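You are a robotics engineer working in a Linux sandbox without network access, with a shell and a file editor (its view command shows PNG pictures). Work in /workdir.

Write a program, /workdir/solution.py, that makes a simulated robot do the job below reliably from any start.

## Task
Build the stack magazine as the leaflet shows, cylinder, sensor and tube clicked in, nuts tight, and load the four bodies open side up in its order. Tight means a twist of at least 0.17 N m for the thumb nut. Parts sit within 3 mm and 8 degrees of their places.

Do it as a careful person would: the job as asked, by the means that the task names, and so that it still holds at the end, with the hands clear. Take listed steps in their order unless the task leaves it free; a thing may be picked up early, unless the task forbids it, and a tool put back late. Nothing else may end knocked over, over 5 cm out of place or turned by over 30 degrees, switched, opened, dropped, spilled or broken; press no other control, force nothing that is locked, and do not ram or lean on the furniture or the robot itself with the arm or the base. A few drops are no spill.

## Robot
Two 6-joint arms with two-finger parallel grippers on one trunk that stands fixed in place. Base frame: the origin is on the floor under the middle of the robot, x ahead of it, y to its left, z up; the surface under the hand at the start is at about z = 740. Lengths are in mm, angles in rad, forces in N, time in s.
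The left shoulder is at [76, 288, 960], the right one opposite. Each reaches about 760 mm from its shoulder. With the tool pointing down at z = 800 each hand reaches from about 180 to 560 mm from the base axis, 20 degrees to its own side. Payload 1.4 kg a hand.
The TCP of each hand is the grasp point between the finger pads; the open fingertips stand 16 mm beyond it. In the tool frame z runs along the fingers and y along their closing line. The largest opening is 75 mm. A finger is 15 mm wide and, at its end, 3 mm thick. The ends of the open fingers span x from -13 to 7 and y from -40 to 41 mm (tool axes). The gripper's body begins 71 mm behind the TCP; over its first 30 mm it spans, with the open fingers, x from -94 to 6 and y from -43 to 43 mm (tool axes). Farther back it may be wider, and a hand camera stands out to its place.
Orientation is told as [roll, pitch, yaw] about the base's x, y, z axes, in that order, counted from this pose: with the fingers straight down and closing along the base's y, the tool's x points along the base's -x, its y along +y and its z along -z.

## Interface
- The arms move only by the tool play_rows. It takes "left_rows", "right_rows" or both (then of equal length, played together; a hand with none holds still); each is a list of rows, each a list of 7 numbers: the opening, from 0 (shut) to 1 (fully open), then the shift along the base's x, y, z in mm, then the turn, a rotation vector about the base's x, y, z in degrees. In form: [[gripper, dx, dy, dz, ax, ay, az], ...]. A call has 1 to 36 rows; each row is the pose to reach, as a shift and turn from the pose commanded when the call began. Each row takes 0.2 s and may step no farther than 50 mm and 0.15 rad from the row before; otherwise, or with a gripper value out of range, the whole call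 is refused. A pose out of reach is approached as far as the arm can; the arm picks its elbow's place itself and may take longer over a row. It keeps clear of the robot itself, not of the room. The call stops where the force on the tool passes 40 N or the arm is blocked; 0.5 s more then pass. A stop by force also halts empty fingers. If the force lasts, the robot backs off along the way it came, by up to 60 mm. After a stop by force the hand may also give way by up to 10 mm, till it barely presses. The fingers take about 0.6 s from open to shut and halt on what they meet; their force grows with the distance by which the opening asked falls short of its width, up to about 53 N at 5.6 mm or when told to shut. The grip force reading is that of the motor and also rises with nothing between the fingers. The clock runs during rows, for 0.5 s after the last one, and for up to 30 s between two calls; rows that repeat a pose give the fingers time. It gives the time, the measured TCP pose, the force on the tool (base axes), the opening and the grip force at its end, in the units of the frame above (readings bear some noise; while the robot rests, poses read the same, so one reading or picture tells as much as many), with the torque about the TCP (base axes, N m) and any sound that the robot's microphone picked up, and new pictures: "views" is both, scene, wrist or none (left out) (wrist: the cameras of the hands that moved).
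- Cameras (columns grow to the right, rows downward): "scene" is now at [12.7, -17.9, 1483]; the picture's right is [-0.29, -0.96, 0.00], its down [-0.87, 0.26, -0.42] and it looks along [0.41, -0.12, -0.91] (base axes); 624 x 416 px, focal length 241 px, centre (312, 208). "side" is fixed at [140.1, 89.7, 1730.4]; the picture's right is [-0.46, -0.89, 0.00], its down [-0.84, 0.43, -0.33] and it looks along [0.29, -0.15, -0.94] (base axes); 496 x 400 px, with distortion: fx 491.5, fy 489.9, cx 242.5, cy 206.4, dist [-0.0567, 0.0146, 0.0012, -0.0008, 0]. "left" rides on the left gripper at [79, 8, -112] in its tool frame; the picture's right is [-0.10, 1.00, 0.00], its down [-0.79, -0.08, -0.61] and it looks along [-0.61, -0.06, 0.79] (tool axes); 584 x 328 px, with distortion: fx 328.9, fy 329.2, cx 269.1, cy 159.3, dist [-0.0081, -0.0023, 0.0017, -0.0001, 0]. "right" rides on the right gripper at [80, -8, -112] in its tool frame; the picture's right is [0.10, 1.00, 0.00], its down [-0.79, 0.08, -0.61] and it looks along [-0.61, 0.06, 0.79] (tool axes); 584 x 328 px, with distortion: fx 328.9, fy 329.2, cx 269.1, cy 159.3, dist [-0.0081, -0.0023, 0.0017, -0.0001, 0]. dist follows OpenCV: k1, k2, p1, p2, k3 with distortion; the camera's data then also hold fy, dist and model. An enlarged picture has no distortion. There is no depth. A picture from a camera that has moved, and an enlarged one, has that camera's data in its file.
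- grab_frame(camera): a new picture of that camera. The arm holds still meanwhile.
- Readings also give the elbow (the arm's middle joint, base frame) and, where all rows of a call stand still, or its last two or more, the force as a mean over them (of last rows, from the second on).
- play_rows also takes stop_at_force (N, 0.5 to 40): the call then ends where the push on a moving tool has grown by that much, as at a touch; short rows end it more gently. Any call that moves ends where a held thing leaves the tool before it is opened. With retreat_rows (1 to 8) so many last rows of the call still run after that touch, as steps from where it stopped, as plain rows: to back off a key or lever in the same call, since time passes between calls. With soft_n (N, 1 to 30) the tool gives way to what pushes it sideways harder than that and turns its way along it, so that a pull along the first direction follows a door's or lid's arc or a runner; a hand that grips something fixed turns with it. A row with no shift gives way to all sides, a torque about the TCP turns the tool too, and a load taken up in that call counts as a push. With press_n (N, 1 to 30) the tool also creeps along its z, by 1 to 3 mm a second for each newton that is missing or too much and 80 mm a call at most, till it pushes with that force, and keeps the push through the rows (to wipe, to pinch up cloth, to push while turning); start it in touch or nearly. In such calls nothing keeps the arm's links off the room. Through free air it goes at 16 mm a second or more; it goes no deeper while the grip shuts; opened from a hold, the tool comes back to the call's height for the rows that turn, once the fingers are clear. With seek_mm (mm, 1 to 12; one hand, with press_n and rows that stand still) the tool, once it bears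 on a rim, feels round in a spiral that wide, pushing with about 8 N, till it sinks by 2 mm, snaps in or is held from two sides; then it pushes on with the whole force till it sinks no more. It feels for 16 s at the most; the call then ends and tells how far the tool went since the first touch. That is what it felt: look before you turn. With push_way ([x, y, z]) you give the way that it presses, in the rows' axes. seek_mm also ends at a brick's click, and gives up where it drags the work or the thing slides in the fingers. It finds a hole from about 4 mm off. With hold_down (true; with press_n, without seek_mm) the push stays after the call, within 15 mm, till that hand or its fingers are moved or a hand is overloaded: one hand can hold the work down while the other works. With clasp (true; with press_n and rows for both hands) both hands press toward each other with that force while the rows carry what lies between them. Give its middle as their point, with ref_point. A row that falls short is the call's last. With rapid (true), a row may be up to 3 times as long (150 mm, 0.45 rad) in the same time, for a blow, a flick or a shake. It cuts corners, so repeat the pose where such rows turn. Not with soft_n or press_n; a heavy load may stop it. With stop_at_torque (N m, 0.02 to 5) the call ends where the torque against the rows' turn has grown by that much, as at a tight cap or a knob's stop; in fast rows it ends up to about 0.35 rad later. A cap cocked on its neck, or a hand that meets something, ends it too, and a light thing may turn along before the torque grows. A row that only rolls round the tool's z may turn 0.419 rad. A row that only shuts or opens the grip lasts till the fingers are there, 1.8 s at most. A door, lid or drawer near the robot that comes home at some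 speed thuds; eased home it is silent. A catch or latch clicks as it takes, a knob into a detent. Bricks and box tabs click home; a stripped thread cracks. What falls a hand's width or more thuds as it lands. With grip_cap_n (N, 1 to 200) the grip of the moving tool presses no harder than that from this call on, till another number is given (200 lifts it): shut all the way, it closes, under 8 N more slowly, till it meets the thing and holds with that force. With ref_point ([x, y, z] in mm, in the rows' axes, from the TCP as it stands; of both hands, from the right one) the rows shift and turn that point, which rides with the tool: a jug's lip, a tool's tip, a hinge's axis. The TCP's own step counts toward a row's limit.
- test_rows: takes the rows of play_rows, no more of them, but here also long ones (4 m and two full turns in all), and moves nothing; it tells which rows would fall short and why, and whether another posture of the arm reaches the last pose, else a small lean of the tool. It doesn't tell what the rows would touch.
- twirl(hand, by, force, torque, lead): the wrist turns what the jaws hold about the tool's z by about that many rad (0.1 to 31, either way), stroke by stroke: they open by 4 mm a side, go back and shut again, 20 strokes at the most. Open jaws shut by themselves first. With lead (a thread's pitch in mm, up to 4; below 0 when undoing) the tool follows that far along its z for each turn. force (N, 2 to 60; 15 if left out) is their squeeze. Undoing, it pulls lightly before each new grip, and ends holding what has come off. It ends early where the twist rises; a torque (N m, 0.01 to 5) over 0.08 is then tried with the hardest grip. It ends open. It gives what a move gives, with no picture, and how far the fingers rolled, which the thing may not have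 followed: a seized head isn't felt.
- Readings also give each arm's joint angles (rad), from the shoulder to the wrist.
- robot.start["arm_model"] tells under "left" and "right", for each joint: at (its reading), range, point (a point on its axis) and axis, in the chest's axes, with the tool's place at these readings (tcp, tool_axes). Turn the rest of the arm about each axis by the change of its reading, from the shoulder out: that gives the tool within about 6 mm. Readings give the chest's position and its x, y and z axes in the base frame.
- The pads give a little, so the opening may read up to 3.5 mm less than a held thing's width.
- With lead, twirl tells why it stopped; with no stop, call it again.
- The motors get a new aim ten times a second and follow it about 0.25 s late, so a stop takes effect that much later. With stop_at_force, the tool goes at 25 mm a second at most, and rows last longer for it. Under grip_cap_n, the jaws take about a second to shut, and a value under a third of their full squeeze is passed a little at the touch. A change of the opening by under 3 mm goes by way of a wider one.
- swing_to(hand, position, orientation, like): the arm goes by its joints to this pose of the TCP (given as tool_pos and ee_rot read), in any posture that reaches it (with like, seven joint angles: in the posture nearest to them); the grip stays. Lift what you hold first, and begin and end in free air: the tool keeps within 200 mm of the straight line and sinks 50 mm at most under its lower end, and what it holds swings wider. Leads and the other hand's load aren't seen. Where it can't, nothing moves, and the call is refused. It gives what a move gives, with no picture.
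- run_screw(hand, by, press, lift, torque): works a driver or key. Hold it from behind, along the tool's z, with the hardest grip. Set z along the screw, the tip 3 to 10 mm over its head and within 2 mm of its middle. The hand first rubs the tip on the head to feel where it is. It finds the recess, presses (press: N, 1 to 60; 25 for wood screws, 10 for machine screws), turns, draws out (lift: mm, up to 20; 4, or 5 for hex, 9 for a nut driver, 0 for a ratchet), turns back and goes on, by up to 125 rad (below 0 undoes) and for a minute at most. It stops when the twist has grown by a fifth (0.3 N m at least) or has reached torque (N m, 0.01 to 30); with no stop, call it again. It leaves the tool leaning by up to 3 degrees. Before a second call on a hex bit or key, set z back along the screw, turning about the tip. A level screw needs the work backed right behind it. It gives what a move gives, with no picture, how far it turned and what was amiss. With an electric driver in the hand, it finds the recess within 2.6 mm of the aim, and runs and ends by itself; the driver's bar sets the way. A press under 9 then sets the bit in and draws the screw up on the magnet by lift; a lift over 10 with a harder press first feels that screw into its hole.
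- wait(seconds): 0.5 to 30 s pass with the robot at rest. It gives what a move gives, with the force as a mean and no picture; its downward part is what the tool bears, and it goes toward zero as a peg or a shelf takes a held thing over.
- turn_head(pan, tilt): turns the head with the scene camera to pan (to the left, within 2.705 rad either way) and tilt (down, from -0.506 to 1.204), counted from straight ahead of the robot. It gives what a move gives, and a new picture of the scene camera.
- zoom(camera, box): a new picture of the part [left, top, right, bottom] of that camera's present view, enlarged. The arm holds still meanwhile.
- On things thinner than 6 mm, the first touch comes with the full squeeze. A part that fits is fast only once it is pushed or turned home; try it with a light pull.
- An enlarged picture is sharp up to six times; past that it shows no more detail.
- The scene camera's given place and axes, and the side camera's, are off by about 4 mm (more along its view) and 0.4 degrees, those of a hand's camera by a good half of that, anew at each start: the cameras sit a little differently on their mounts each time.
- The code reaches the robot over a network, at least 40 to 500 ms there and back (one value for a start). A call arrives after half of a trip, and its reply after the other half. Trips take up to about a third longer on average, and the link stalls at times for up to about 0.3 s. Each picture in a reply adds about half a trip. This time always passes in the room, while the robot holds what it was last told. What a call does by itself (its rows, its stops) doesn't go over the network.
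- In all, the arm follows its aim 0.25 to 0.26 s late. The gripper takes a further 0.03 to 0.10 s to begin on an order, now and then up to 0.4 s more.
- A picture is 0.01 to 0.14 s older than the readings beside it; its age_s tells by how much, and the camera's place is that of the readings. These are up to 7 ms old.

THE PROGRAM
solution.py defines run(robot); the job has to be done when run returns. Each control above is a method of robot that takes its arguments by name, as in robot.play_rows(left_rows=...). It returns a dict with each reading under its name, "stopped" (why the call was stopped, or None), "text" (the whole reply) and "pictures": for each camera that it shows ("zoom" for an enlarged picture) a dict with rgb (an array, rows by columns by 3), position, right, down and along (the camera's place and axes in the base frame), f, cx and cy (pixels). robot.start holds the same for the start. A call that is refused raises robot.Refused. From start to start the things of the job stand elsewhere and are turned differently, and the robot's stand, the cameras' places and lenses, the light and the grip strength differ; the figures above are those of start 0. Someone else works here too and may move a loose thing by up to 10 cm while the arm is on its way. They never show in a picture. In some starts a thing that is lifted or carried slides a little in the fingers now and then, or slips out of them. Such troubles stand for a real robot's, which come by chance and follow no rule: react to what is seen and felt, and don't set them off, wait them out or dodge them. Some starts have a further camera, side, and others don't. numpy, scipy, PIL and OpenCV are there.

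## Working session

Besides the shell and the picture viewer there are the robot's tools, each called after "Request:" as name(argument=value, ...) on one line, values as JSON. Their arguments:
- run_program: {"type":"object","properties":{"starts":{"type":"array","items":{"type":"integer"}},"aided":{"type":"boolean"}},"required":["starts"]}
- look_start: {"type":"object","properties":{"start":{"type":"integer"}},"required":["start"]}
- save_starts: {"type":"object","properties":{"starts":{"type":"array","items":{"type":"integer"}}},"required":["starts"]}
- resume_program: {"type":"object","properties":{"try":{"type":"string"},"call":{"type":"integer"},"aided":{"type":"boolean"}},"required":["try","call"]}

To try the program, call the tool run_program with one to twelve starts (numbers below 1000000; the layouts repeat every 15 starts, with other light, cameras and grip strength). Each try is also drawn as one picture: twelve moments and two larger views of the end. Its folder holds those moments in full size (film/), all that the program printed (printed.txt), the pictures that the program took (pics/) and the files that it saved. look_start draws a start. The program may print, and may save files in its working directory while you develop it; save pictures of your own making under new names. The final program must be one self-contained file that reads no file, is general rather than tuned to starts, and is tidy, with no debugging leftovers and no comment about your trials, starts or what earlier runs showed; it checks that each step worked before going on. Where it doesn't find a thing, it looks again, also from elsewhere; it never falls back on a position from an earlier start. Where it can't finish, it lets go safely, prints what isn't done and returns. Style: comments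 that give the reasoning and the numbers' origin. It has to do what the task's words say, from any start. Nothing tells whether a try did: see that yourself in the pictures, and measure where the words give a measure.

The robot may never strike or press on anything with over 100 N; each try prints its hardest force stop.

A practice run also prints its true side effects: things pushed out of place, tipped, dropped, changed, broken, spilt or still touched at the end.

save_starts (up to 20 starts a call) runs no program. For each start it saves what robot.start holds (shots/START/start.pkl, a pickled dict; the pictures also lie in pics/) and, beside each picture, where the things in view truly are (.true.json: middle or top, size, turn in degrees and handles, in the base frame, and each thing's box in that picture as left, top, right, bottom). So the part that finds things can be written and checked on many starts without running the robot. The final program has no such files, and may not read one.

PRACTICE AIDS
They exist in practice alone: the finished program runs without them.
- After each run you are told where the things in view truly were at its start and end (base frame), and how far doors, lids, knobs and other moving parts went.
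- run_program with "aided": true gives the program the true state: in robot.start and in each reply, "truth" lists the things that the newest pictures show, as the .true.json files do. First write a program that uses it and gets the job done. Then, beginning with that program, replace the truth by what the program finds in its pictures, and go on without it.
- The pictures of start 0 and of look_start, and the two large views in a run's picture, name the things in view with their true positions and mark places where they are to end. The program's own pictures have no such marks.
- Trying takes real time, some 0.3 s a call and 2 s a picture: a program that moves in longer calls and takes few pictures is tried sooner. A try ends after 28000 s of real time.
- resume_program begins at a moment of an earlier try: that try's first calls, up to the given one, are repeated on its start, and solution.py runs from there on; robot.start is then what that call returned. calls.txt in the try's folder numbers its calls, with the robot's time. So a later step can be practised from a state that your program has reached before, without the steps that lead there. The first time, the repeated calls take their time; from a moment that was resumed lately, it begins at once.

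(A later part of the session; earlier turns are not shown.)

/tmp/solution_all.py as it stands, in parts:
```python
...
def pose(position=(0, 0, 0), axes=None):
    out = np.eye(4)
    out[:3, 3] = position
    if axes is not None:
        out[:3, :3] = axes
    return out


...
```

Request:
run_program(starts=[45,46,47,48,49,50,51,52,53,55,56,57], aided=true)

```text
start 45: the program ran to its end; ended at 1338 s after 411 calls; force stops 0; side effects: none; picture: runs/032_start45/film.png
truly, at the start (base frame, mm): magazine base middle [515.0, 23.0, 771.0], turned -102.0 degrees; pusher block middle [536.0, 229.0, 751.0], turned -124.0 degrees; tube bridge middle [356.0, 146.0, 747.0], turned 164.0 degrees; wide-bore cylinder body middle [357.0, -107.0, 752.0], turned -95.0 degrees; wide-bore cylinder body middle [270.0, -98.0, 752.0], turned 69.0 degrees; wide-bore cylinder body middle [352.0, -302.0, 752.0], turned -130.0 degrees; wide-bore cylinder body middle [330.0, -193.0, 752.0], turned 10.0 degrees; feed cylinder middle [336.0, 17.0, 756.0], turned 29.0 degrees; light sensor middle [256.0, 142.0, 761.0], turned -49.0 degrees; thumb nut middle [527.0, -346.0, 746.0], turned -159.0 degrees; thumb nut middle [491.0, -295.0, 746.0], turned 17.0 degrees; stack tube middle [521.0, -224.0, 782.0], turned 147.0 degrees
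truly, at the end (base frame, mm): magazine base middle [423.0, 18.0, 771.0], turned -53.0 degrees; pusher block middle [427.0, 15.0, 763.0], turned -53.0 degrees; tube bridge middle [396.0, 54.0, 785.0], turned -54.0 degrees; wide-bore cylinder body middle [396.0, 53.0, 764.0], turned -80.0 degrees; wide-bore cylinder body middle [397.0, 54.0, 789.0], turned 13.0 degrees; wide-bore cylinder body middle [397.0, 54.0, 814.0], turned -119.0 degrees; wide-bore cylinder body middle [396.0, 53.0, 839.0], turned 25.0 degrees; feed cylinder middle [462.0, -33.0, 774.0], turned -54.0 degrees; light sensor middle [402.0, 124.0, 769.0], turned -54.0 degrees; thumb nut middle [350.0, 20.0, 798.0], turned 10.0 degrees; thumb nut middle [443.0, 89.0, 798.0], turned -118.0 degrees; stack tube middle [396.0, 54.0, 824.0], turned 2.0 degrees
Trouble: the cylinder isn't where it was expected.
Trouble: the sensor's window can't be made out.
The stack magazine is built and loaded.
calls 411 t 1338.3

start 46: the program ran to its end; ended at 1232 s after 362 calls; force stops 0; side effects: none; picture: runs/032_start46/film.png
truly, at the start (base frame, mm): magazine base middle [501.0, 109.0, 771.0], turned 85.0 degrees; pusher block middle [329.0, 312.0, 751.0], turned 146.0 degrees; tube bridge middle [305.0, 72.0, 747.0], turned -5.0 degrees; wide-bore cylinder body middle [498.0, -380.0, 752.0], turned -73.0 degrees; wide-bore cylinder body middle [323.0, -239.0, 752.0], turned 119.0 degrees; wide-bore cylinder body middle [390.0, -364.0, 752.0], turned -37.0 degrees; wide-bore cylinder body middle [367.0, -158.0, 752.0], turned -22.0 degrees; feed cylinder middle [464.0, 302.0, 756.0], turned -22.0 degrees; light sensor middle [381.0, 206.0, 761.0], turned 57.0 degrees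; thumb nut middle [315.0, 228.0, 746.0], turned -33.0 degrees; thumb nut middle [315.0, -47.0, 746.0], turned 121.0 degrees; stack tube middle [449.0, -138.0, 782.0], turned 127.0 degrees
truly, at the end (base frame, mm): magazine base middle [397.0, 90.0, 771.0], turned 73.0 degrees; pusher block middle [398.0, 93.0, 763.0], turned 74.0 degrees; tube bridge middle [383.0, 48.0, 785.0], turned -107.0 degrees; wide-bore cylinder body middle [384.0, 48.0, 840.0], turned -172.0 degrees; wide-bore cylinder body middle [382.0, 47.0, 790.0], turned -155.0 degrees; wide-bore cylinder body middle [384.0, 47.0, 815.0], turned 45.0 degrees; wide-bore cylinder body middle [385.0, 47.0, 764.0], turned 40.0 degrees; feed cylinder middle [415.0, 152.0, 774.0], turned 73.0 degrees; light sensor middle [324.0, 10.0, 769.0], turned 73.0 degrees; thumb nut middle [439.0, 31.0, 798.0], turned -111.0 degrees; thumb nut middle [328.0, 64.0, 798.0], turned 74.0 degrees; stack tube middle [383.0, 48.0, 824.0], turned -23.0 degrees
Trouble: the left arm was held up (short of its goal).
Trouble: the left arm was held up (stopped in row 4 (left hand): the held thing left the tool; the commanded pose is now the measured one).
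Trouble: the sensor's window can't be made out.
The stack magazine is built and loaded.
calls 362 t 1231.5

start 47: the program ran to its end; ended at 417 s after 117 calls; force stops 0; side effects: none; picture: runs/032_start47/film.png
truly, at the start (base frame, mm): magazine base middle [476.0, -64.0, 771.0], turned 94.0 degrees; pusher block middle [301.0, 61.0, 751.0], turned 3.0 degrees; tube bridge middle [449.0, 173.0, 747.0], turned 168.0 degrees; wide-bore cylinder body middle [451.0, -368.0, 752.0], turned -108.0 degrees; wide-bore cylinder body middle [377.0, -374.0, 752.0], turned -164.0 degrees; wide-bore cylinder body middle [305.0, -147.0, 752.0], turned 4.0 degrees; wide-bore cylinder body middle [344.0, -60.0, 752.0], turned 126.0 degrees; feed cylinder middle [405.0, 299.0, 756.0], turned 6.0 degrees; light sensor middle [535.0, 162.0, 761.0], turned 40.0 degrees; thumb nut middle [347.0, 121.0, 746.0], turned 13.0 degrees; thumb nut middle [471.0, -308.0, 746.0], turned -86.0 degrees; stack tube middle [540.0, -262.0, 782.0], turned 141.0 degrees; magazine leaflet middle [751.0, 43.0, 873.0], turned -72.0 degrees
truly, at the end (base frame, mm): magazine base middle [452.0, -56.0, 771.0], turned 80.0 degrees; pusher block middle [453.0, -52.0, 763.0], turned 79.0 degrees; tube bridge middle [444.0, -101.0, 785.0], turned -101.0 degrees; wide-bore cylinder body middle [451.0, -368.0, 752.0], turned -108.0 degrees; wide-bore cylinder body middle [377.0, -374.0, 752.0], turned -164.0 degrees; wide-bore cylinder body middle [305.0, -147.0, 752.0], turned 4.0 degrees; wide-bore cylinder body middle [372.0, -268.0, 752.0], turned 135.0 degrees; feed cylinder middle [464.0, 8.0, 774.0], turned 80.0 degrees; light sensor middle [389.0, -144.0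, 769.0], turned 80.0 degrees; thumb nut middle [347.0, 121.0, 746.0], turned 13.0 degrees; thumb nut middle [471.0, -308.0, 746.0], turned -86.0 degrees; stack tube middle [540.0, -262.0, 782.0], turned 141.0 degrees
Trouble: the base isn't where it was expected.
Trouble: the left arm was held up (short of its goal).
Trouble: the left arm finds no free way.
Trouble: the left arm finds no free way.
Trouble: the left arm finds no free way.
Trouble: the left arm finds no free way.
Trouble: the left arm finds no free way.
Not done: nut, nut, tube, purple body, yellow body, teal body, purple body
calls 117 t 417.0

start 48: the program ran to its end; ended at 1294 s after 403 calls; force stops 0; side effects: none; picture: runs/032_start48/film.png
truly, at the start (base frame, mm): magazine base middle [558.0, 58.0, 771.0], turned -73.0 degrees; pusher block middle [428.0, 302.0, 751.0], turned 119.0 degrees; tube bridge middle [362.0, 70.0, 747.0], turned -2.0 degrees; wide-bore cylinder body middle [335.0, -218.0, 752.0], turned 103.0 degrees; wide-bore cylinder body middle [494.0, -128.0, 752.0], turned 21.0 degrees; wide-bore cylinder body middle [456.0, -201.0, 752.0], turned 65.0 degrees; wide-bore cylinder body middle [430.0, -127.0, 752.0], turned -84.0 degrees; feed cylinder middle [653.0, 314.0, 756.0], turned -4.0 degrees; light sensor middle [570.0, 231.0, 761.0], turned 19.0 degrees; thumb nut middle [410.0, 223.0, 746.0], turned 154.0 degrees; thumb nut middle [310.0, 191.0, 746.0], turned 10.0 degrees; stack tube middle [571.0, -147.0, 782.0], turned 3.0 degrees
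truly, at the end (base frame, mm): magazine base middle [443.0, 12.0, 771.0], turned -47.0 degrees; pusher block middle [445.0, 9.0, 763.0], turned -47.0 degrees; tube bridge middle [413.0, 45.0, 785.0], turned -47.0 degrees; wide-bore cylinder body middle [335.0, -218.0, 752.0], turned 103.0 degrees; wide-bore cylinder body middle [497.0, -132.0, 752.0], turned 22.0 degrees; wide-bore cylinder body middle [456.0, -201.0, 752.0], turned 65.0 degrees; wide-bore cylinder body middle [413.0, 45.0, 788.0], turned -39.0 degrees; feed cylinder middle [487.0, -35.0, 774.0], turned -47.0 degrees; light sensor middle [409.0, 115.0, 769.0], turned -46.0 degrees; thumb nut middle [454.0, 85.0, 798.0], turned 77.0 degrees; thumb nut middle [369.0, 5.0, 798.0], turned 80.0 degrees; stack tube middle [413.0, 45.0, 824.0], turned 51.0 degrees
Trouble: the left arm was held up (stopped in row 5 (left hand): the held thing left the tool; the commanded pose is now the measured one).
Trouble: the purple body isn't seen on the stack.
Trouble: the purple body isn't seen on the stack.
Trouble: the purple body isn't seen on the stack.
Trouble: the purple body isn't seen on the stack.
Trouble: the purple body isn't seen on the stack.
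Trouble: the purple body isn't seen on the stack.
Not done: purple body, yellow body, teal body, purple body
calls 403 t 1293.7

start 49: the program ran to its end; ended at 1488 s after 477 calls; force stops 0; side effects: none; picture: runs/032_start49/film.png
truly, at the start (base frame, mm): magazine base middle [571.0, -11.0, 771.0], turned -99.0 degrees; pusher block middle [719.0, 284.0, 751.0], turned -75.0 degrees; tube bridge middle [427.0, 42.0, 747.0], turned 10.0 degrees; wide-bore cylinder body middle [426.0, -154.0, 752.0], turned 1.0 degrees; wide-bore cylinder body middle [369.0, -83.0, 752.0], turned 146.0 degrees; wide-bore cylinder body middle [667.0, -191.0, 752.0], turned 147.0 degrees; wide-bore cylinder body middle [423.0, -225.0, 752.0], turned 133.0 degrees; feed cylinder middle [494.0, 232.0, 756.0], turned 174.0 degrees; light sensor middle [681.0, 152.0, 761.0], turned 77.0 degrees; thumb nut middle [430.0, -101.0, 746.0], turned 86.0 degrees; thumb nut middle [449.0, 308.0, 746.0], turned 156.0 degrees; stack tube middle [534.0, -330.0, 782.0], turned 79.0 degrees
truly, at the end (base frame, mm): magazine base middle [431.0, 20.0, 771.0], turned -63.0 degrees; pusher block middle [433.0, 17.0, 763.0], turned -63.0 degrees; tube bridge middle [411.0, 60.0, 785.0], turned 117.0 degrees; wide-bore cylinder body middle [410.0, 59.0, 764.0], turned 69.0 degrees; wide-bore cylinder body middle [411.0, 59.0, 789.0], turned 180.0 degrees; wide-bore cylinder body middle [667.0, -191.0, 752.0], turned 147.0 degrees; wide-bore cylinder body middle [423.0, -225.0, 752.0], turned 133.0 degrees; feed cylinder middle [460.0, -38.0, 775.0], turned -64.0 degrees; light sensor middle [428.0, 128.0, 769.0], turned -64.0 degrees; thumb nut middle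 [462.0, 86.0, 798.0], turned 95.0 degrees; thumb nut middle [359.0, 34.0, 798.0], turned 112.0 degrees; stack tube middle [411.0, 60.0, 824.0], turned 135.0 degrees
Trouble: the left arm was held up (short of its goal).
Trouble: the left arm was held up (short of its goal).
Trouble: the teal body isn't where it was expected.
Trouble: the right arm was held up (stopped in row 19 (right hand): the arm was blocked; the commanded pose is now the measured one).
Trouble: the right arm was held up (stopped in row 19 (right hand): the arm was blocked; the commanded pose is now the measured one).
Trouble: the teal body is out of reach.
Trouble: the right arm was held up (stopped in row 18 (right hand): the arm was blocked; the commanded pose is now the measured one).
Trouble: the teal body isn't where it was expected.
Not done: teal body, purple body
calls 477 t 1487.7

start 50: the program ran to its end; ended at 129 s after 35 calls; force stops 0; side effects: none; picture: runs/032_start50/film.png
truly, at the start (base frame, mm): magazine base middle [515.0, 18.0, 771.0], turned -88.0 degrees; pusher block middle [347.0, 268.0, 751.0], turned 59.0 degrees; tube bridge middle [309.0, 27.0, 747.0], turned -11.0 degrees; wide-bore cylinder body middle [505.0, -369.0, 752.0], turned 139.0 degrees; wide-bore cylinder body middle [329.0, -386.0, 752.0], turned 41.0 degrees; wide-bore cylinder body middle [424.0, -153.0, 752.0], turned -69.0 degrees; wide-bore cylinder body middle [505.0, -266.0, 752.0], turned 11.0 degrees; feed cylinder middle [603.0, 260.0, 756.0], turned 95.0 degrees; light sensor middle [288.0, 151.0, 761.0], turned -16.0 degrees; thumb nut middle [381.0, -265.0, 746.0], turned 63.0 degrees; thumb nut middle [395.0, 64.0, 746.0], turned -142.0 degrees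; stack tube middle [322.0, -105.0, 782.0], turned -15.0 degrees
truly, at the end (base frame, mm): magazine base middle [515.0, 18.0, 771.0], turned -88.0 degrees; pusher block middle [347.0, 268.0, 751.0], turned 59.0 degrees; tube bridge middle [464.0, 297.0, 747.0], turned -180.0 degrees; wide-bore cylinder body middle [505.0, -369.0, 752.0], turned 139.0 degrees; wide-bore cylinder body middle [329.0, -386.0, 752.0], turned 41.0 degrees; wide-bore cylinder body middle [424.0, -153.0, 752.0], turned -69.0 degrees; wide-bore cylinder body middle [505.0, -266.0, 752.0], turned 11.0 degrees; feed cylinder middle [603.0, 260.0, 756.0], turned 95.0 degrees; light sensor middle [288.0, 151.0, 761.0], turned -16.0 degrees; thumb nut middle [381.0, -265.0, 746.0], turned 63.0 degrees; thumb nut middle [395.0, 64.0, 746.0], turned -142.0 degrees; stack tube middle [322.0, -105.0, 782.0], turned -15.0 degrees; magazine leaflet middle [751.0, -7.0, 873.0], turned -91.0 degrees
Trouble: the left arm finds no free way.
Trouble: the left arm finds no free way.
Trouble: the left arm finds no free way.
Trouble: the left arm finds no free way.
Trouble: the left arm finds no free way.
Trouble: the left arm finds no free way.
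Not done: pusher, cylinder, sensor, bridge, nut, nut, tube, purple body, yellow body, teal body, purple body
calls 35 t 128.8

start 51: the program ran to its end; ended at 1020 s after 385 calls; force stops 0; side effects: none; picture: runs/032_start51/film.png
truly, at the start (base frame, mm): magazine base middle [608.0, -7.0, 771.0], turned -89.0 degrees; pusher block middle [503.0, 174.0, 751.0], turned 61.0 degrees; tube bridge middle [412.0, 28.0, 747.0], turned -46.0 degrees; wide-bore cylinder body middle [464.0, -165.0, 752.0], turned -47.0 degrees; wide-bore cylinder body middle [486.0, -371.0, 752.0], turned -115.0 degrees; wide-bore cylinder body middle [508.0, -291.0, 752.0], turned 143.0 degrees; wide-bore cylinder body middle [545.0, -210.0, 752.0], turned -161.0 degrees; feed cylinder middle [527.0, 351.0, 756.0], turned -8.0 degrees; light sensor middle [621.0, 155.0, 761.0], turned -16.0 degrees; thumb nut middle [396.0, -246.0, 746.0], turned -49.0 degrees; thumb nut middle [577.0, -295.0, 746.0], turned -159.0 degrees; stack tube middle [672.0, -229.0, 782.0], turned 50.0 degrees
truly, at the end (base frame, mm): magazine base middle [464.0, -73.0, 771.0], turned -16.0 degrees; pusher block middle [468.0, -75.0, 763.0], turned -15.0 degrees; tube bridge middle [421.0, -61.0, 785.0], turned -15.0 degrees; wide-bore cylinder body middle [379.0, -332.0, 752.0], turned -44.0 degrees; wide-bore cylinder body middle [486.0, -371.0, 752.0], turned -115.0 degrees; wide-bore cylinder body middle [508.0, -291.0, 752.0], turned 143.0 degrees; wide-bore cylinder body middle [545.0, -210.0, 752.0], turned -161.0 degrees; feed cylinder middle [526.0, -91.0, 774.0], turned -16.0 degrees; light sensor middle [382.0, -2.0, 769.0], turned -16.0 degrees; thumb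 nut middle [436.0, -5.0, 798.0], turned 75.0 degrees; thumb nut middle [577.0, -295.0, 746.0], turned -159.0 degrees; stack tube middle [672.0, -229.0, 782.0], turned 50.0 degrees
Trouble: the left arm finds no free way.
Trouble: the left arm finds no free way.
Trouble: the left arm finds no free way.
Trouble: the right arm was held up (short of its goal).
Trouble: the sensor's window can't be made out.
Trouble: row 1 steps farther than a row can; nothing moved.
Trouble: row 1 steps farther than a row can; nothing moved.
Trouble: row 1 steps farther than a row can; nothing moved.
Trouble: row 1 steps farther than a row can; nothing moved.
Trouble: row 1 steps farther than a row can; nothing moved.
Trouble: row 1 steps farther than a row can; nothing moved.
Not done: nut, nut, tube, purple body, yellow body, teal body, purple body
calls 379 t 1019.8

start 52: the program ran to its end; ended at 1809 s after 571 calls; force stops 0; side effects: mg body3 is still touched; picture: runs/032_start52/film.png
truly, at the start (base frame, mm): magazine base middle [472.0, -5.0, 771.0], turned -84.0 degrees; pusher block middle [337.0, 282.0, 751.0], turned 82.0 degrees; tube bridge middle [281.0, 45.0, 747.0], turned -49.0 degrees; wide-bore cylinder body middle [422.0, -245.0, 752.0], turned 74.0 degrees; wide-bore cylinder body middle [532.0, -193.0, 752.0], turned 179.0 degrees; wide-bore cylinder body middle [447.0, -178.0, 752.0], turned -72.0 degrees; wide-bore cylinder body middle [650.0, -271.0, 752.0], turned -1.0 degrees; feed cylinder middle [401.0, 197.0, 756.0], turned 84.0 degrees; light sensor middle [313.0, 196.0, 761.0], turned -105.0 degrees; thumb nut middle [566.0, -360.0, 746.0], turned 115.0 degrees; thumb nut middle [347.0, -146.0, 746.0], turned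 -7.0 degrees; stack tube middle [270.0, -157.0, 782.0], turned 9.0 degrees; magazine leaflet middle [709.0, 17.0, 873.0], turned -92.0 degrees
truly, at the end (base frame, mm): magazine base middle [382.0, 16.0, 771.0], turned -57.0 degrees; pusher block middle [385.0, 14.0, 763.0], turned -57.0 degrees; tube bridge middle [356.0, 54.0, 785.0], turned -56.0 degrees; wide-bore cylinder body middle [357.0, 54.0, 764.0], turned 84.0 degrees; wide-bore cylinder body middle [357.0, 54.0, 789.0], turned 114.0 degrees; wide-bore cylinder body middle [357.0, 54.0, 814.0], turned -69.0 degrees; wide-bore cylinder body middle [380.0, -170.0, 1169.0], turned 50.0 degrees; feed cylinder middle [417.0, -37.0, 774.0], turned -57.0 degrees; light sensor middle [366.0, 123.0, 769.0], turned -57.0 degrees; thumb nut middle [309.0, 22.0, 798.0], turned -95.0 degrees; thumb nut middle [405.0, 86.0, 798.0], turned 52.0 degrees; stack tube middle [356.0, 54.0, 824.0], turned 80.0 degrees
Trouble: the cylinder isn't where it was expected.
Trouble: the left arm finds no free way.
Trouble: the nut doesn't lie in the fingers as it should.
Trouble: the nut doesn't lie in the fingers as it should.
Trouble: the nut is out of reach.
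Trouble: the tube doesn't go in.
Trouble: the right arm was held up (short of its goal).
Trouble: the right arm was held up (short of its goal).
Trouble: the right arm was held up (short of its goal).
Trouble: the right arm was held up (short of its goal).
Trouble: the right arm was held up (short of its goal).
Trouble: the right arm was held up (short of its goal).
Not done: purple body
calls 571 t 1809.0

start 53: the program ran to its end; ended at 374 s after 118 calls; force stops 0; side effects: none; picture: runs/032_start53/film.png
truly, at the start (base frame, mm): magazine base middle [531.0, -1.0, 771.0], turned -96.0 degrees; pusher block middle [555.0, 301.0, 751.0], turned 76.0 degrees; tube bridge middle [378.0, 60.0, 747.0], turned -6.0 degrees; wide-bore cylinder body middle [546.0, -245.0, 752.0], turned -42.0 degrees; wide-bore cylinder body middle [353.0, -229.0, 752.0], turned -151.0 degrees; wide-bore cylinder body middle [587.0, -354.0, 752.0], turned 146.0 degrees; wide-bore cylinder body middle [440.0, -381.0, 752.0], turned -162.0 degrees; feed cylinder middle [407.0, 188.0, 756.0], turned 19.0 degrees; light sensor middle [296.0, 232.0, 761.0], turned -31.0 degrees; thumb nut middle [275.0, 9.0, 746.0], turned -63.0 degrees; thumb nut middle [360.0, -409.0, 746.0], turned 133.0 degrees; stack tube middle [455.0, -224.0, 782.0], turned 7.0 degrees
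truly, at the end (base frame, mm): magazine base middle [413.0, -65.0, 771.0], turned -39.0 degrees; pusher block middle [415.0, -67.0, 763.0], turned -39.0 degrees; tube bridge middle [386.0, 328.0, 747.0], turned 80.0 degrees; wide-bore cylinder body middle [546.0, -245.0, 752.0], turned -42.0 degrees; wide-bore cylinder body middle [353.0, -229.0, 752.0], turned -151.0 degrees; wide-bore cylinder body middle [587.0, -354.0, 752.0], turned 146.0 degrees; wide-bore cylinder body middle [440.0, -381.0, 752.0], turned -162.0 degrees; feed cylinder middle [463.0, -106.0, 774.0], turned -39.0 degrees; light sensor middle [296.0, 232.0, 761.0], turned -31.0 degrees; thumb nut middle [275.0, 9.0, 746.0], turned -63.0 degrees; thumb nut middle [360.0, -409.0, 746.0], turned 133.0 degrees; stack tube middle [455.0, -224.0, 782.0], turned 7.0 degrees
Trouble: the right arm was held up (short of its goal).
Trouble: the sensor's window can't be made out.
Trouble: the sensor's window can't be made out.
Trouble: the left arm finds no free way.
Trouble: the left arm finds no free way.
Trouble: the left arm finds no free way.
Trouble: the left arm finds no free way.
Not done: sensor, bridge, nut, nut, tube, purple body, yellow body, teal body, purple body
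calls 118 t 374.0

start 55: the program ran to its end; ended at 1540 s after 579 calls; force stops 0; side effects: none; picture: runs/032_start55/film.png
truly, at the start (base frame, mm): magazine base middle [505.0, 43.0, 771.0], turned -87.0 degrees; pusher block middle [327.0, 236.0, 751.0], turned 49.0 degrees; tube bridge middle [330.0, 114.0, 747.0], turned -120.0 degrees; wide-bore cylinder body middle [472.0, -156.0, 752.0], turned -154.0 degrees; wide-bore cylinder body middle [372.0, 6.0, 752.0], turned -113.0 degrees; wide-bore cylinder body middle [398.0, -154.0, 752.0], turned 5.0 degrees; wide-bore cylinder body middle [586.0, -264.0, 752.0], turned 53.0 degrees; feed cylinder middle [566.0, 324.0, 756.0], turned -171.0 degrees; light sensor middle [464.0, 239.0, 761.0], turned -150.0 degrees; thumb nut middle [389.0, 202.0, 746.0], turned 66.0 degrees; thumb nut middle [371.0, -347.0, 746.0], turned -19.0 degrees; stack tube middle [277.0, -14.0, 782.0], turned -116.0 degrees
truly, at the end (base frame, mm): magazine base middle [418.0, 24.0, 771.0], turned -47.0 degrees; pusher block middle [421.0, 22.0, 763.0], turned -47.0 degrees; tube bridge middle [387.0, 56.0, 785.0], turned -47.0 degrees; wide-bore cylinder body middle [386.0, 57.0, 764.0], turned 85.0 degrees; wide-bore cylinder body middle [387.0, 57.0, 789.0], turned -91.0 degrees; wide-bore cylinder body middle [388.0, 56.0, 814.0], turned -134.0 degrees; wide-bore cylinder body middle [388.0, 56.0, 839.0], turned -56.0 degrees; feed cylinder middle [462.0, -24.0, 774.0], turned -47.0 degrees; light sensor middle [385.0, 127.0, 769.0], turned -48.0 degrees; thumb nut middle [429.0, 96.0, 798.0], turned -122.0 degrees; thumb nut middle [345.0, 17.0, 798.0], turned -162.0 degrees; stack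 tube middle [387.0, 56.0, 824.0], turned 23.0 degrees
Trouble: the right arm was held up (stopped in row 4 (right hand): the held thing left the tool; the commanded pose is now the measured one).
Trouble: the nut doesn't get tight.
The stack magazine is built and loaded.
calls 579 t 1539.7

start 56: the program ran to its end; ended at 1565 s after 488 calls; force stops 1, the hardest at 41 N; side effects: none; picture: runs/032_start56/film.png
truly, at the start (base frame, mm): magazine base middle [576.0, 112.0, 771.0], turned 89.0 degrees; pusher block middle [433.0, 271.0, 751.0], turned -25.0 degrees; tube bridge middle [402.0, 169.0, 747.0], turned 73.0 degrees; wide-bore cylinder body middle [439.0, 31.0, 752.0], turned 3.0 degrees; wide-bore cylinder body middle [432.0, -57.0, 752.0], turned -60.0 degrees; wide-bore cylinder body middle [515.0, -72.0, 752.0], turned -75.0 degrees; wide-bore cylinder body middle [348.0, -129.0, 752.0], turned 114.0 degrees; feed cylinder middle [616.0, 367.0, 756.0], turned 6.0 degrees; light sensor middle [561.0, 282.0, 761.0], turned -176.0 degrees; thumb nut middle [457.0, -260.0, 746.0], turned 172.0 degrees; thumb nut middle [614.0, -106.0, 746.0], turned 93.0 degrees; stack tube middle [463.0, -316.0, 782.0], turned 79.0 degrees
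truly, at the end (base frame, mm): magazine base middle [436.0, 131.0, 771.0], turned 44.0 degrees; pusher block middle [438.0, 133.0, 763.0], turned 44.0 degrees; tube bridge middle [403.0, 100.0, 785.0], turned 44.0 degrees; wide-bore cylinder body middle [404.0, 101.0, 839.0], turned -115.0 degrees; wide-bore cylinder body middle [404.0, 100.0, 789.0], turned -42.0 degrees; wide-bore cylinder body middle [404.0, 101.0, 814.0], turned 165.0 degrees; wide-bore cylinder body middle [403.0, 98.0, 764.0], turned -72.0 degrees; feed cylinder middle [482.0, 176.0, 774.0], turned 44.0 degrees; light sensor middle [333.0, 96.0, 769.0], turned 44.0 degrees; thumb nut middle [363.0, 142.0, 798.0], turned 14.0 degrees; thumb nut middle [444.0, 58.0, 798.0], turned 30.0 degrees; stack tube middle [403.0, 100.0, 824.0], turned -33.0 degrees
Trouble: the left arm was held up (stopped in row 8 (left hand): the held thing left the tool; the commanded pose is now the measured one).
Trouble: the left arm was held up (stopped in row 15 (left hand): the force on the tool passed its limit at 41 N (the readings are from after the stop); the commanded pose is now the measured one).
Trouble: the left arm was held up (stopped in row 4 (left hand): the held thing left the tool; the commanded pose is now the measured one).
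Trouble: the nut isn't where it was expected.
Trouble: the right arm was held up (stopped in row 1 (right hand): the held thing left the tool; the commanded pose is now the measured one).
The stack magazine is built and loaded.
calls 488 t 1564.7

start 57: the program ran to its end; ended at 1533 s after 634 calls; force stops 0; side effects: none; picture: runs/032_start57/film.png
truly, at the start (base frame, mm): magazine base middle [483.0, 30.0, 771.0], turned -85.0 degrees; pusher block middle [423.0, 243.0, 751.0], turned 59.0 degrees; tube bridge middle [338.0, 41.0, 747.0], turned -1.0 degrees; wide-bore cylinder body middle [431.0, -196.0, 752.0], turned -133.0 degrees; wide-bore cylinder body middle [383.0, -368.0, 752.0], turned -110.0 degrees; wide-bore cylinder body middle [497.0, -297.0, 752.0], turned -51.0 degrees; wide-bore cylinder body middle [347.0, -207.0, 752.0], turned 20.0 degrees; feed cylinder middle [597.0, -8.0, 756.0], turned -87.0 degrees; light sensor middle [297.0, -66.0, 761.0], turned 60.0 degrees; thumb nut middle [270.0, 43.0, 746.0], turned 175.0 degrees; thumb nut middle [363.0, -293.0, 746.0], turned -108.0 degrees; stack tube middle [580.0, -178.0, 782.0], turned -159.0 degrees
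truly, at the end (base frame, mm): magazine base middle [428.0, -11.0, 771.0], turned -49.0 degrees; pusher block middle [430.0, -13.0, 763.0], turned -48.0 degrees; tube bridge middle [399.0, 23.0, 785.0], turned 132.0 degrees; wide-bore cylinder body middle [431.0, -196.0, 752.0], turned -133.0 degrees; wide-bore cylinder body middle [383.0, -368.0, 752.0], turned -110.0 degrees; wide-bore cylinder body middle [497.0, -297.0, 752.0], turned -51.0 degrees; wide-bore cylinder body middle [347.0, -207.0, 752.0], turned 20.0 degrees; feed cylinder middle [471.0, -59.0, 774.0], turned -48.0 degrees; light sensor middle [398.0, 93.0, 769.0], turned -49.0 degrees; thumb nut middle [442.0, 61.0, 798.0], turned -102.0 degrees; thumb nut middle [355.0, -16.0, 798.0], turned 73.0 degrees; stack tube middle [335.0, 95.0, 780.0], turned -126.0 degrees
Trouble: the left arm finds no free way.
Trouble: the nut doesn't get tight.
Trouble: the tube doesn't go in.
Trouble: the tube isn't where it was expected.
Trouble: the tube isn't where it was expected.
Trouble: the tube isn't where it was expected.
Trouble: the tube isn't where it was expected.
Trouble: the tube isn't where it was expected.
Not done: tube, purple body, yellow body, teal body, purple body
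calls 634 t 1533.2
```

```bash
cd /workdir; cp solution.py old/sol_032.py
for s in 47 50 53; do echo "== $s"; grep -v 'search scene\|fit scene\|search left\|search right' runs/032_start$s/trace.txt | cut -c1-210 | grep -n -B3 'TROUBLE' | head -24; done
```

```text
== 47
32-[69 257s]    ~ left  row 5 (row 5: the arm can't take that pose from this posture; short by 4.0 mm and 0.0 rad)
33-[69 257s]     fit left base sup 0.22 innov [-2.5 -3.   1.4] [ 0.  -0.1 -0. ]
34-[69 257s]     fit left base sup 0.38 innov [  2.3 -14.6   2.1] [-0.1 -0.2  1.8]
35:[69 257s] !!!!! TROUBLE the base isn't where it was expected < fill insert new line_up sight
--
55-[116 411s]   seated [ 0.7  1.1 -0.6] [ 0.3 -0.1 -0.2] 0.79 TRUE [444.0, -101.0] z[778.0, 792.0] yaw -101.0 tilt 0
56-[116 411s] ===== nut:r lean 0/0 w22 cost 0.2 from [ 467. -312.] to [384. -92.] 59
57-[117 417s]    ~ left  row 16 (row 16: joint 4 at its end (1 is at the shoulder); short by 29.0 mm and 0.052 rad)
58:[117 417s] !!!!! TROUBLE the left arm was held up (short of its goal) < travel park travel follow play_poses
59:[117 417s] !!!!! TROUBLE the left arm finds no free way < work survey survey park travel
60:[117 417s] !!!!! TROUBLE the left arm finds no free way < work survey survey park travel
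61:[117 417s] !!!!! TROUBLE the left arm finds no free way < work survey survey park travel
62:[117 417s] !!!!! TROUBLE the left arm finds no free way < work survey survey park travel
63:[117 417s] !!!!! TROUBLE the left arm finds no free way < work survey survey park travel
64:[117 417s] !!!!! TROUBLE the left arm finds no free way < <module> run run park travel
== 50
11-[26 102s]     held bridge d1 sup 0.97 [ 0.7  0.1 -0.5] [-0.  -0.4 -0.1] w 55.9
12-[29 107s] -- drag base:l lean 0/0 w16 cost 10.1 from [508.  20.] to [381.  31.] -53 base [507.6  20.  740. ] yaw -87.8 tilt 0.0 TRUE [515.0, 18.0] z[740.0, 803.0] yaw -88.0 tilt 0
13-[29 107s] -- aside nut:r lean 0/0 w22 cost 4.3 from [388.  66.] to [ 407. -420.] 100
14:[29 107s] !!!!! TROUBLE the left arm finds no free way < new take travel park travel
15:[31 122s] !!!!! TROUBLE the left arm finds no free way < work survey survey park travel
16:[33 125s] !!!!! TROUBLE the left arm finds no free way < work survey survey park travel
17:[35 129s] !!!!! TROUBLE the left arm finds no free way < work survey survey park travel
18:[35 129s] !!!!! TROUBLE the left arm finds no free way < work survey survey park travel
19:[35 129s] !!!!! TROUBLE the left arm finds no free way < work survey survey park travel
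20:[35 129s] !!!!! TROUBLE the left arm finds no free way < <module> run run park travel
== 53
13-[36 138s]     fit left base sup 0.98 innov [  0.9 -13.    1. ] [ -0.1  -0.1 -18.9]
14-[36 138s] -- drag base:r lean 5/5 w16 cost 5.8 from [466. -22.] to [421. -49.] -32 base [465.8 -22.1 740. ] yaw -69.7 tilt 0.0 TRUE [471.0, -22.0] z[740.0, 803.0] yaw -70.0 tilt 0
15-[42 169s]   took base in 6 w 15.5 gf 54.3
16:[43 175s] !!!!! TROUBLE the right arm was held up (short of its goal) < work bring_base drag follow play_poses
--
35-[97 330s]    ~ snap 
36-[99 333s]   seated [-0.1  0.1  0.6] [-0.2  0.8  0.2] 0.89 TRUE [463.0, -106.0] z[758.0, 790.0] yaw -39.0 tilt 0
37-[100 338s]     fit left sensor sup 0.60 innov [-1.1 -1.1  1.4] [-0.1 -0.1  0.1]
38:[100 338s] !!!!! TROUBLE the sensor's window can't be made out < run work fill new find_window
39-[113 346s]   SURVEY? base  [409.5 -65.6 740. ] yaw -38.8 tilt 0.0 TRUE [413.0, -65.0] z[740.0, 803.0] yaw -39.0 tilt 0
40-[113 346s] -- drag None base [409.5 -65.6 740. ] yaw -38.8 tilt 0.0 TRUE [413.0, -65.0] z[740.0, 803.0] yaw -39.0 tilt 0
41:[114 367s] !!!!! TROUBLE the sensor's window can't be made out < run work fill new find_window
42:[116 370s] !!!!! TROUBLE the left arm finds no free way < work survey survey park travel
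43:[118 374s] !!!!! TROUBLE the left arm finds no free way < work survey survey park travel
44:[118 374s] !!!!! TROUBLE the left arm finds no free way < work survey survey park travel
45:[118 374s] !!!!! TROUBLE the left arm finds no free way < work survey survey park travel
46:[118 374s] !!!!! TROUBLE the left arm finds no free way < <module> run run park travel
```

```bash
cd /workdir; for s in 45 46 47 48 49 50 51 52 53 55 56 57; do grep -h -A1 '~ left\|~ right' runs/032_start$s/trace.txt | cut -c1-200 | grep -v '^--' | sed "s/^/$s /" | head -8; done; grep -h 'SURVEY?' runs/032_*/trace.txt | cut -c1-170 | head -30
```

```text
47 [69 257s]    ~ left  row 5 (row 5: the arm can't take that pose from this posture; short by 4.0 mm and 0.0 rad)
47 [69 257s]     fit left base sup 0.22 innov [-2.5 -3.   1.4] [ 0.  -0.1 -0. ]
47 [117 417s]    ~ left  row 16 (row 16: joint 4 at its end (1 is at the shoulder); short by 29.0 mm and 0.052 rad)
47 [117 417s] !!!!! TROUBLE the left arm was held up (short of its goal) < travel park travel follow play_poses
48 [362 1184s]    ~ left  row 19 (row 19: joint 4, 5 at its end (1 is at the shoulder); short by 13.0 mm and 0.105 rad)
48 [364 1189s]     stack purple body sup 0.56 z 15.1
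52 [559 1786s]    ~ right row 23 (row 23: joint 5 at its end (1 is at the shoulder); short by 6.0 mm and 0.052 rad)
52 [559 1786s] !!!!! TROUBLE the right arm was held up (short of its goal) < relocate put travel follow play_poses
52 [561 1790s]    ~ right row 2 (row 2: joint 4, 5 at its end (1 is at the shoulder); short by 5.0 mm and 0.07 rad)
52 [561 1790s] !!!!! TROUBLE the right arm was held up (short of its goal) < new set_aside travel follow play_poses
52 [563 1794s]    ~ right row 2 (row 2: joint 4, 5 at its end (1 is at the shoulder); short by 7.0 mm and 0.087 rad)
52 [563 1794s] !!!!! TROUBLE the right arm was held up (short of its goal) < new set_aside travel follow play_poses
52 [565 1798s]    ~ right row 2 (row 2: joint 4, 5 at its end (1 is at the shoulder); short by 5.0 mm and 0.087 rad)
52 [565 1798s] !!!!! TROUBLE the right arm was held up (short of its goal) < new set_aside travel follow play_poses
[19 72s]   SURVEY? base  [514.2  23.4 740. ] yaw -101.7 tilt 0.0 TRUE [515.0, 23.0] z[740.0, 803.0] yaw -102.0 tilt 0
[34 136s]   SURVEY? base  [514.4  23.  740. ] yaw -101.7 tilt 0.0 TRUE [515.0, 23.0] z[740.0, 803.0] yaw -102.0 tilt 0
[103 361s]   SURVEY? base  [424.   16.5 740. ] yaw -53.0 tilt 0.0 TRUE [423.0, 16.0] z[740.0, 803.0] yaw -52.0 tilt 0
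[19 78s]   SURVEY? base  [499.8 106.6 740. ] yaw 85.3 tilt 0.0 TRUE [501.0, 109.0] z[740.0, 803.0] yaw 85.0 tilt 0
[45 143s]   SURVEY? base  [449.9 112.  740. ] yaw 71.1 tilt 0.0 TRUE [453.0, 114.0] z[740.0, 803.0] yaw 71.0 tilt 0
[97 303s]   SURVEY? base  [394.8  88.8 740. ] yaw 73.7 tilt 0.0 TRUE [398.0, 90.0] z[740.0, 803.0] yaw 74.0 tilt 0
[112 341s]   SURVEY? base  [394.6  90.1 740. ] yaw 73.7 tilt 0.0 TRUE [398.0, 90.0] z[740.0, 803.0] yaw 74.0 tilt 0
[19 76s]   SURVEY? base  [475.5 -67.3 740. ] yaw 93.6 tilt 0.0 TRUE [476.0, -64.0] z[740.0, 803.0] yaw 94.0 tilt 0
[87 305s]   SURVEY? base  [449.7 -59.9 740. ] yaw 79.1 tilt 0.0 TRUE [452.0, -56.0] z[740.0, 803.0] yaw 79.0 tilt 0
[19 75s]   SURVEY? base  [552.7  61.2 740. ] yaw -72.7 tilt 0.0 TRUE [558.0, 58.0] z[740.0, 803.0] yaw -73.0 tilt 0
[86 284s]   SURVEY? base  [433.7  16.2 740. ] yaw -46.6 tilt 0.0 TRUE [440.0, 12.0] z[740.0, 803.0] yaw -46.0 tilt 0
[323 1076s]   SURVEY? base  [435.5  19.6 740. ] yaw -46.5 tilt 0.0 TRUE [443.0, 12.0] z[740.0, 803.0] yaw -47.0 tilt 0
[340 1113s]   SURVEY? base  [438.7  22.2 740. ] yaw -46.6 tilt 0.0 TRUE [443.0, 12.0] z[740.0, 803.0] yaw -47.0 tilt 0
[359 1159s]   SURVEY? base  [436.3  19.4 740. ] yaw -46.5 tilt 0.0 TRUE [443.0, 12.0] z[740.0, 803.0] yaw -47.0 tilt 0
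[378 1208s]   SURVEY? base  [436.1  17.8 740. ] yaw -46.6 tilt 0.0 TRUE [443.0, 12.0] z[740.0, 803.0] yaw -47.0 tilt 0
[395 1251s]   SURVEY? base  [438.5  21.9 740. ] yaw -46.5 tilt 0.0 TRUE [443.0, 12.0] z[740.0, 803.0] yaw -47.0 tilt 0
[19 73s]   SURVEY? base  [571.  -4. 740.] yaw -98.8 tilt 0.0 TRUE [571.0, -11.0] z[740.0, 803.0] yaw -99.0 tilt 0
[67 202s]   SURVEY? base  [482.2   0.  740. ] yaw -58.9 tilt 0.0 TRUE [482.0, -4.0] z[740.0, 803.0] yaw -58.0 tilt 0
[114 343s]   SURVEY? base  [427.4  25.1 740. ] yaw -62.9 tilt 0.0 TRUE [430.0, 19.0] z[740.0, 803.0] yaw -63.0 tilt 0
[460 1448s]   SURVEY? base  [431.   25.1 740. ] yaw -62.9 tilt 0.0 TRUE [431.0, 20.0] z[740.0, 803.0] yaw -63.0 tilt 0
[460 1448s]   SURVEY? teal body  [ 591.6 -172.4  760. ] yaw -96.2 tilt 90.0 TRUE [667.0, -191.0] z[740.0, 765.0] yaw 147.0 tilt 0
[473 1460s]   SURVEY? base  [431.   24.9 740. ] yaw -62.9 tilt 0.0 TRUE [431.0, 20.0] z[740.0, 803.0] yaw -63.0 tilt 0
[19 68s]   SURVEY? base  [508.3  20.9 740. ] yaw -87.9 tilt 0.0 TRUE [515.0, 18.0] z[740.0, 803.0] yaw -88.0 tilt 0
[19 70s]   SURVEY? base  [607.   -1.8 740. ] yaw -88.7 tilt 0.0 TRUE [608.0, -7.0] z[740.0, 803.0] yaw -89.0 tilt 0
[98 298s]   SURVEY? base  [453.1 -84.2 740. ] yaw -11.6 tilt 0.0 TRUE [460.0, -85.0] z[740.0, 803.0] yaw -11.0 tilt 0
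[112 335s]   SURVEY? base  [454.5 -82.5 740. ] yaw -11.6 tilt 0.0 TRUE [460.0, -85.0] z[740.0, 803.0] yaw -11.0 tilt 0
[126 371s]   SURVEY? base  [453.8 -83.5 740. ] yaw -11.6 tilt 0.0 TRUE [460.0, -85.0] z[740.0, 803.0] yaw -11.0 tilt 0
[187 532s]   SURVEY? base  [453.6 -84.4 740. ] yaw -11.7 tilt 0.0 TRUE [460.0, -85.0] z[740.0, 803.0] yaw -11.0 tilt 0
[202 560s]   SURVEY? base  [454.8 -83.4 740. ] yaw -11.5 tilt 0.0 TRUE [460.0, -85.0] z[740.0, 803.0] yaw -11.0 tilt 0
[319 911s]   SURVEY? base  [459.6 -69.8 740. ] yaw -15.6 tilt 0.0 TRUE [464.0, -73.0] z[740.0, 803.0] yaw -16.0 tilt 0
```

```bash
cd /workdir; cat > tools/tr.sh <<'E'
#!/bin/sh
# tr.sh RUNDIR from to : trace lines of these calls
grep -v 'search scene\|fit scene\|search left\|search right\|SURVEY? base' /workdir/runs/$1/trace.txt | awk -v a=$2 -v b=$3 '{n=substr($1,2)+0; if(n>=a&&n<=b)print}' | sed 's/ *\[ */ [/g; s/  */ /g; s/^ \[//; s/; the commanded pose.*one//' | cut -c1-${4:-150}
E
chmod +x tools/tr.sh; grep -n "TROUBLE\|===== nut\|nut arm" runs/032_start5[157]/trace.txt | cut -c10-120 | grep -i nut; tools/tr.sh 032_start55 150 480 | grep -v 'fit .* nut sup 0.[3-6]' | head -50
```

```text
start51/trace.txt:241:[228 658s] ===== nut:r lean 0/0 w22 cost 0.3 from [ 392. -244.] to [423. -16.] -12
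start51/trace.txt:247:[238 689s]   nut arm right [14, 27]
start55/trace.txt:91:[126 427s] ===== nut:l lean 0/0 w22 cost 0.2 from [388. 204.] to [435. 100.] -169
start55/trace.txt:97:[137 463s]   nut arm left [27, 2]
start55/trace.txt:101:[207 675s] ===== nut:r lean 0/0 w22 cost 0.2 from [ 372. -346.] to [348.  25.] -129
start55/trace.txt:106:[218 713s]   nut arm right [27, 27]
start55/trace.txt:200:[471 1201s] !!!!! TROUBLE the nut doesn't get tight < run run work new tighten
start55/trace.txt:208:[488 1235s]   nut arm left [27, 27]
start57/trace.txt:80:[111 364s] ===== nut:l lean 0/0 w22 cost 0.4 from [268.  42.] to [429.  56.] 118
start57/trace.txt:90:[123 404s]   nut arm left [27, 5]
start57/trace.txt:99:[192 608s] ===== nut:r lean 0/0 w22 cost 0.2 from [ 364. -294.] to [357. -26.] -104
start57/trace.txt:105:[203 646s]   nut arm right [27, 27]
start57/trace.txt:158:[457 1128s] !!!!! TROUBLE the nut doesn't get tight < run run work new tighten
start57/trace.txt:166:[474 1161s]   nut arm left [27, 27]
204 670s] nut h 51.88 rows 23 twist -0.1 stopped in row 19 (left hand):
205 672s] nut h 51.51 rows 9 twist 0.27 
207 675s] ===== nut:r lean 0/0 w22 cost 0.2 from [372. -346.] to [348. 25.] -129
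211 688s] took nut in 4 w 20.8 gf 53.6
213 694s] held nut d1 sup 0.55 [0.2 -0. 0.3] [0. 0.1 0. ] w 20.8
216 708s] lined in 3 [-0.5 0.6 0.1] [-0.1 0.1 -0.2]
218 713s] at [-0.6 0.5 -0.5] [-0.3 0.2 -0.3] F [-0.2, -0.3, 7.7]
218 713s] nut arm right [27, 27]
283 912s] nut h 53.46 rows 23 twist -0.1 stopped in row 19 (right hand)
287 921s] nut h 52.94 rows 23 twist -0.14 stopped in row 2 (right hand):
291 927s] nut h 52.84 rows 23 twist -0.19 stopped in row 3 (right hand):
295 933s] nut h 53.05 rows 23 twist -0.12 stopped in row 3 (right hand):
299 939s] nut h 52.91 rows 23 twist -0.23 stopped in row 3 (right hand):
303 945s] nut h 52.99 rows 23 twist -0.16 stopped in row 3 (right hand):
307 951s] nut h 52.70 rows 23 twist -0.14 stopped in row 3 (right hand):
311 957s] nut h 52.87 rows 23 twist -0.35 stopped in row 3 (right hand):
315 963s] nut h 52.78 rows 23 twist -0.15 stopped in row 3 (right hand):
319 969s] nut h 52.74 rows 23 twist -0.06 stopped in row 3 (right hand):
323 975s] nut h 52.90 rows 23 twist -0.19 stopped in row 3 (right hand):
327 981s] nut h 52.84 rows 23 twist -0.09 stopped in row 3 (right hand):
331 987s] nut h 52.73 rows 23 twist -0.25 stopped in row 2 (right hand):
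335 993s] nut h 52.72 rows 23 twist -0.16 stopped in row 3 (right hand):
339 999s] nut h 52.74 rows 23 twist -0.22 stopped in row 2 (right hand):
343 1006s] nut h 52.88 rows 23 twist -0.19 stopped in row 3 (right hand):
347 1012s] nut h 52.84 rows 23 twist -0.26 stopped in row 2 (right hand):
351 1018s] nut h 52.82 rows 23 twist -0.17 stopped in row 3 (right hand):
355 1024s] nut h 53.01 rows 23 twist -0.14 stopped in row 2 (right hand):
359 1029s] nut h 52.81 rows 23 twist -0.15 stopped in row 3 (right hand):
363 1035s] nut h 52.85 rows 23 twist -0.14 stopped in row 3 (right hand):
367 1041s] nut h 53.13 rows 23 twist -0.17 stopped in row 3 (right hand):
371 1048s] nut h 52.94 rows 23 twist -0.03 stopped in row 3 (right hand):
375 1054s] nut h 52.97 rows 23 twist -0.25 stopped in row 3 (right hand):
379 1060s] nut h 52.76 rows 23 twist -0.08 stopped in row 3 (right hand):
383 1066s] nut h 52.90 rows 23 twist -0.25 stopped in row 3 (right hand):
387 1072s] nut h 52.94 rows 23 twist -0.14 stopped in row 3 (right hand):
391 1079s] nut h 53.00 rows 23 twist -0.28 stopped in row 3 (right hand):
395 1085s] nut h 52.81 rows 23 twist -0.1 stopped in row 3 (right hand):
399 1091s] nut h 52.80 rows 23 twist -0.18 stopped in row 3 (right hand):
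403 1097s] nut h 52.91 rows 23 twist -0.19 stopped in row 3 (right hand):
407 1103s] nut h 52.99 rows 23 twist -0.23 stopped in row 2 (right hand):
411 1109s] nut h 52.95 rows 23 twist -0.1 stopped in row 3 (right hand):
415 1115s] nut h 52.94 rows 23 twist -0.13 stopped in row 3 (right hand):
419 1121s] nut h 52.88 rows 23 twist -0.15 stopped in row 3 (right hand):
423 1127s] nut h 53.08 rows 23 twist -0.18 stopped in row 3 (right hand):
427 1133s] nut h 53.09 rows 23 twist -0.15 stopped in row 3 (right hand):
431 1139s] nut h 53.06 rows 23 twist -0.14 stopped in row 2 (right hand):
435 1145s] nut h 52.85 rows 23 twist -0.08 stopped in row 3 (right hand):
439 1151s] nut h 53.07 rows 23 twist -0.23 stopped in row 3 (right hand):
443 1157s] nut h 53.06 rows 23 twist -0.18 stopped in row 3 (right hand):
447 1164s] nut h 53.02 rows 23 twist -0.19 stopped in row 3 (right hand):
```

```bash
cd /workdir; grep -h 'crack' runs/032*/trace.txt | head -3; for s in 45 46 48 49 52 55 56 57; do grep -B1 'rows 9 twist' runs/032_start$s/trace.txt | grep 'nut h' | sed 's/.*nut h//; s/(.*//; s/stopped in//' | tr '\n' '|'; echo; done; tools/tr.sh 032_start51 228 335 200 | grep -v 'fit .* nut sup 0.[3-6]' | head -30
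```

```text
 52.01 rows 23 twist -0.12  row 19 | 51.63 rows 9 twist 0.36 | 52.02 rows 23 twist -0.08  row 5 | 51.93 rows 9 twist 0.4 |
 52.30 rows 23 twist -0.02  row 21 | 51.89 rows 9 twist 0.59 | 52.04 rows 23 twist -0.2  row 18 | 51.70 rows 9 twist 0.42 |
 52.16 rows 23 twist -0.1  row 19 | 51.79 rows 9 twist 0.51 | 51.79 rows 23 twist -0.1  row 19 | 51.43 rows 9 twist 0.31 |
 51.69 rows 9 twist 0.06 | 51.62 rows 23 twist -0.12  row 16 | 51.32 rows 9 twist 0.7 | 52.35 rows 23 twist -0.06  row 19 | 51.98 rows 9 twist 0.26 | 52.05 rows 23 twist -0.24  row 2 | 52.04 rows 9 twist 0.5 |
 52.25 rows 23 twist 0.01  row 20 | 51.87 rows 9 twist 0.62 | 52.39 rows 23 twist -0.08  row 19 | 52.02 rows 9 twist 0.6 |
 51.88 rows 23 twist -0.1  row 19 | 51.51 rows 9 twist 0.27 | 51.65 rows 23 twist -0.22  row 3 | 51.63 rows 9 twist 0.3 |
 52.01 rows 23 twist -0.1  row 18 | 51.66 rows 9 twist 0.5 | 52.06 rows 23 twist 0.01  row 19 | 51.69 rows 9 twist 0.58 |
 52.04 rows 23 twist -0.17  row 19 | 51.68 rows 9 twist 0.59 | 51.65 rows 23 twist -0.09  row 3 | 51.64 rows 9 twist 0.26 | 51.27 rows 23 twist -0.37  row 2 | 51.26 rows 9 twist 0.34 |
228 658s] seated [-0.2 -0.2 -0.4] [0.5 -0.1 0.1] 0.98 TRUE [416.0, -76.0] z [778.0, 792.0] yaw -11.0 tilt 0
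228 658s] ===== nut:r lean 0/0 w22 cost 0.3 from [392. -244.] to [423. -16.] -12
232 671s] took nut in 4 w 20.6 gf 59.9
234 674s] held nut d1 sup 0.54 [0.2 0. 0.2] [-0. 0.2 -0. ] w 20.6
234 674s] held nut d5 sup 0.44 [-6.3 0.6 -2.5] [-0.4 -0.8 -0. ] w 20.6
236 684s] lined in 2 [-0.1 -0.4 -0.3] [-0. 0.1 -0. ]
238 689s] at [0.1 -0. -0.6] [0. 0.1 -0. ] F [-3.5, -1.7, 6.2]
238 689s] nut arm right [14, 27]
295 864s] nut h 51.65 rows 9 twist 0.05 
302 886s] nut h 50.38 rows 9 twist 0.03 
305 894s] fit right base sup 0.15 innov [-0.4 0.7 0.1] [0. 0. -0.2]
305 894s] fit right base sup 0.71 innov [-0.6 10.3 0.2] [0. 0. -2.5]
305 894s] !!!!! REFUSED row 1 steps farther than a row can; nothing moved < new tighten settle play_poses play call
320 923s] !!!!! REFUSED row 1 steps farther than a row can; nothing moved < new reach_nut settle play_poses play call
334 946s] !!!!! REFUSED row 1 steps farther than a row can; nothing moved < new reach_nut settle play_poses play call
```

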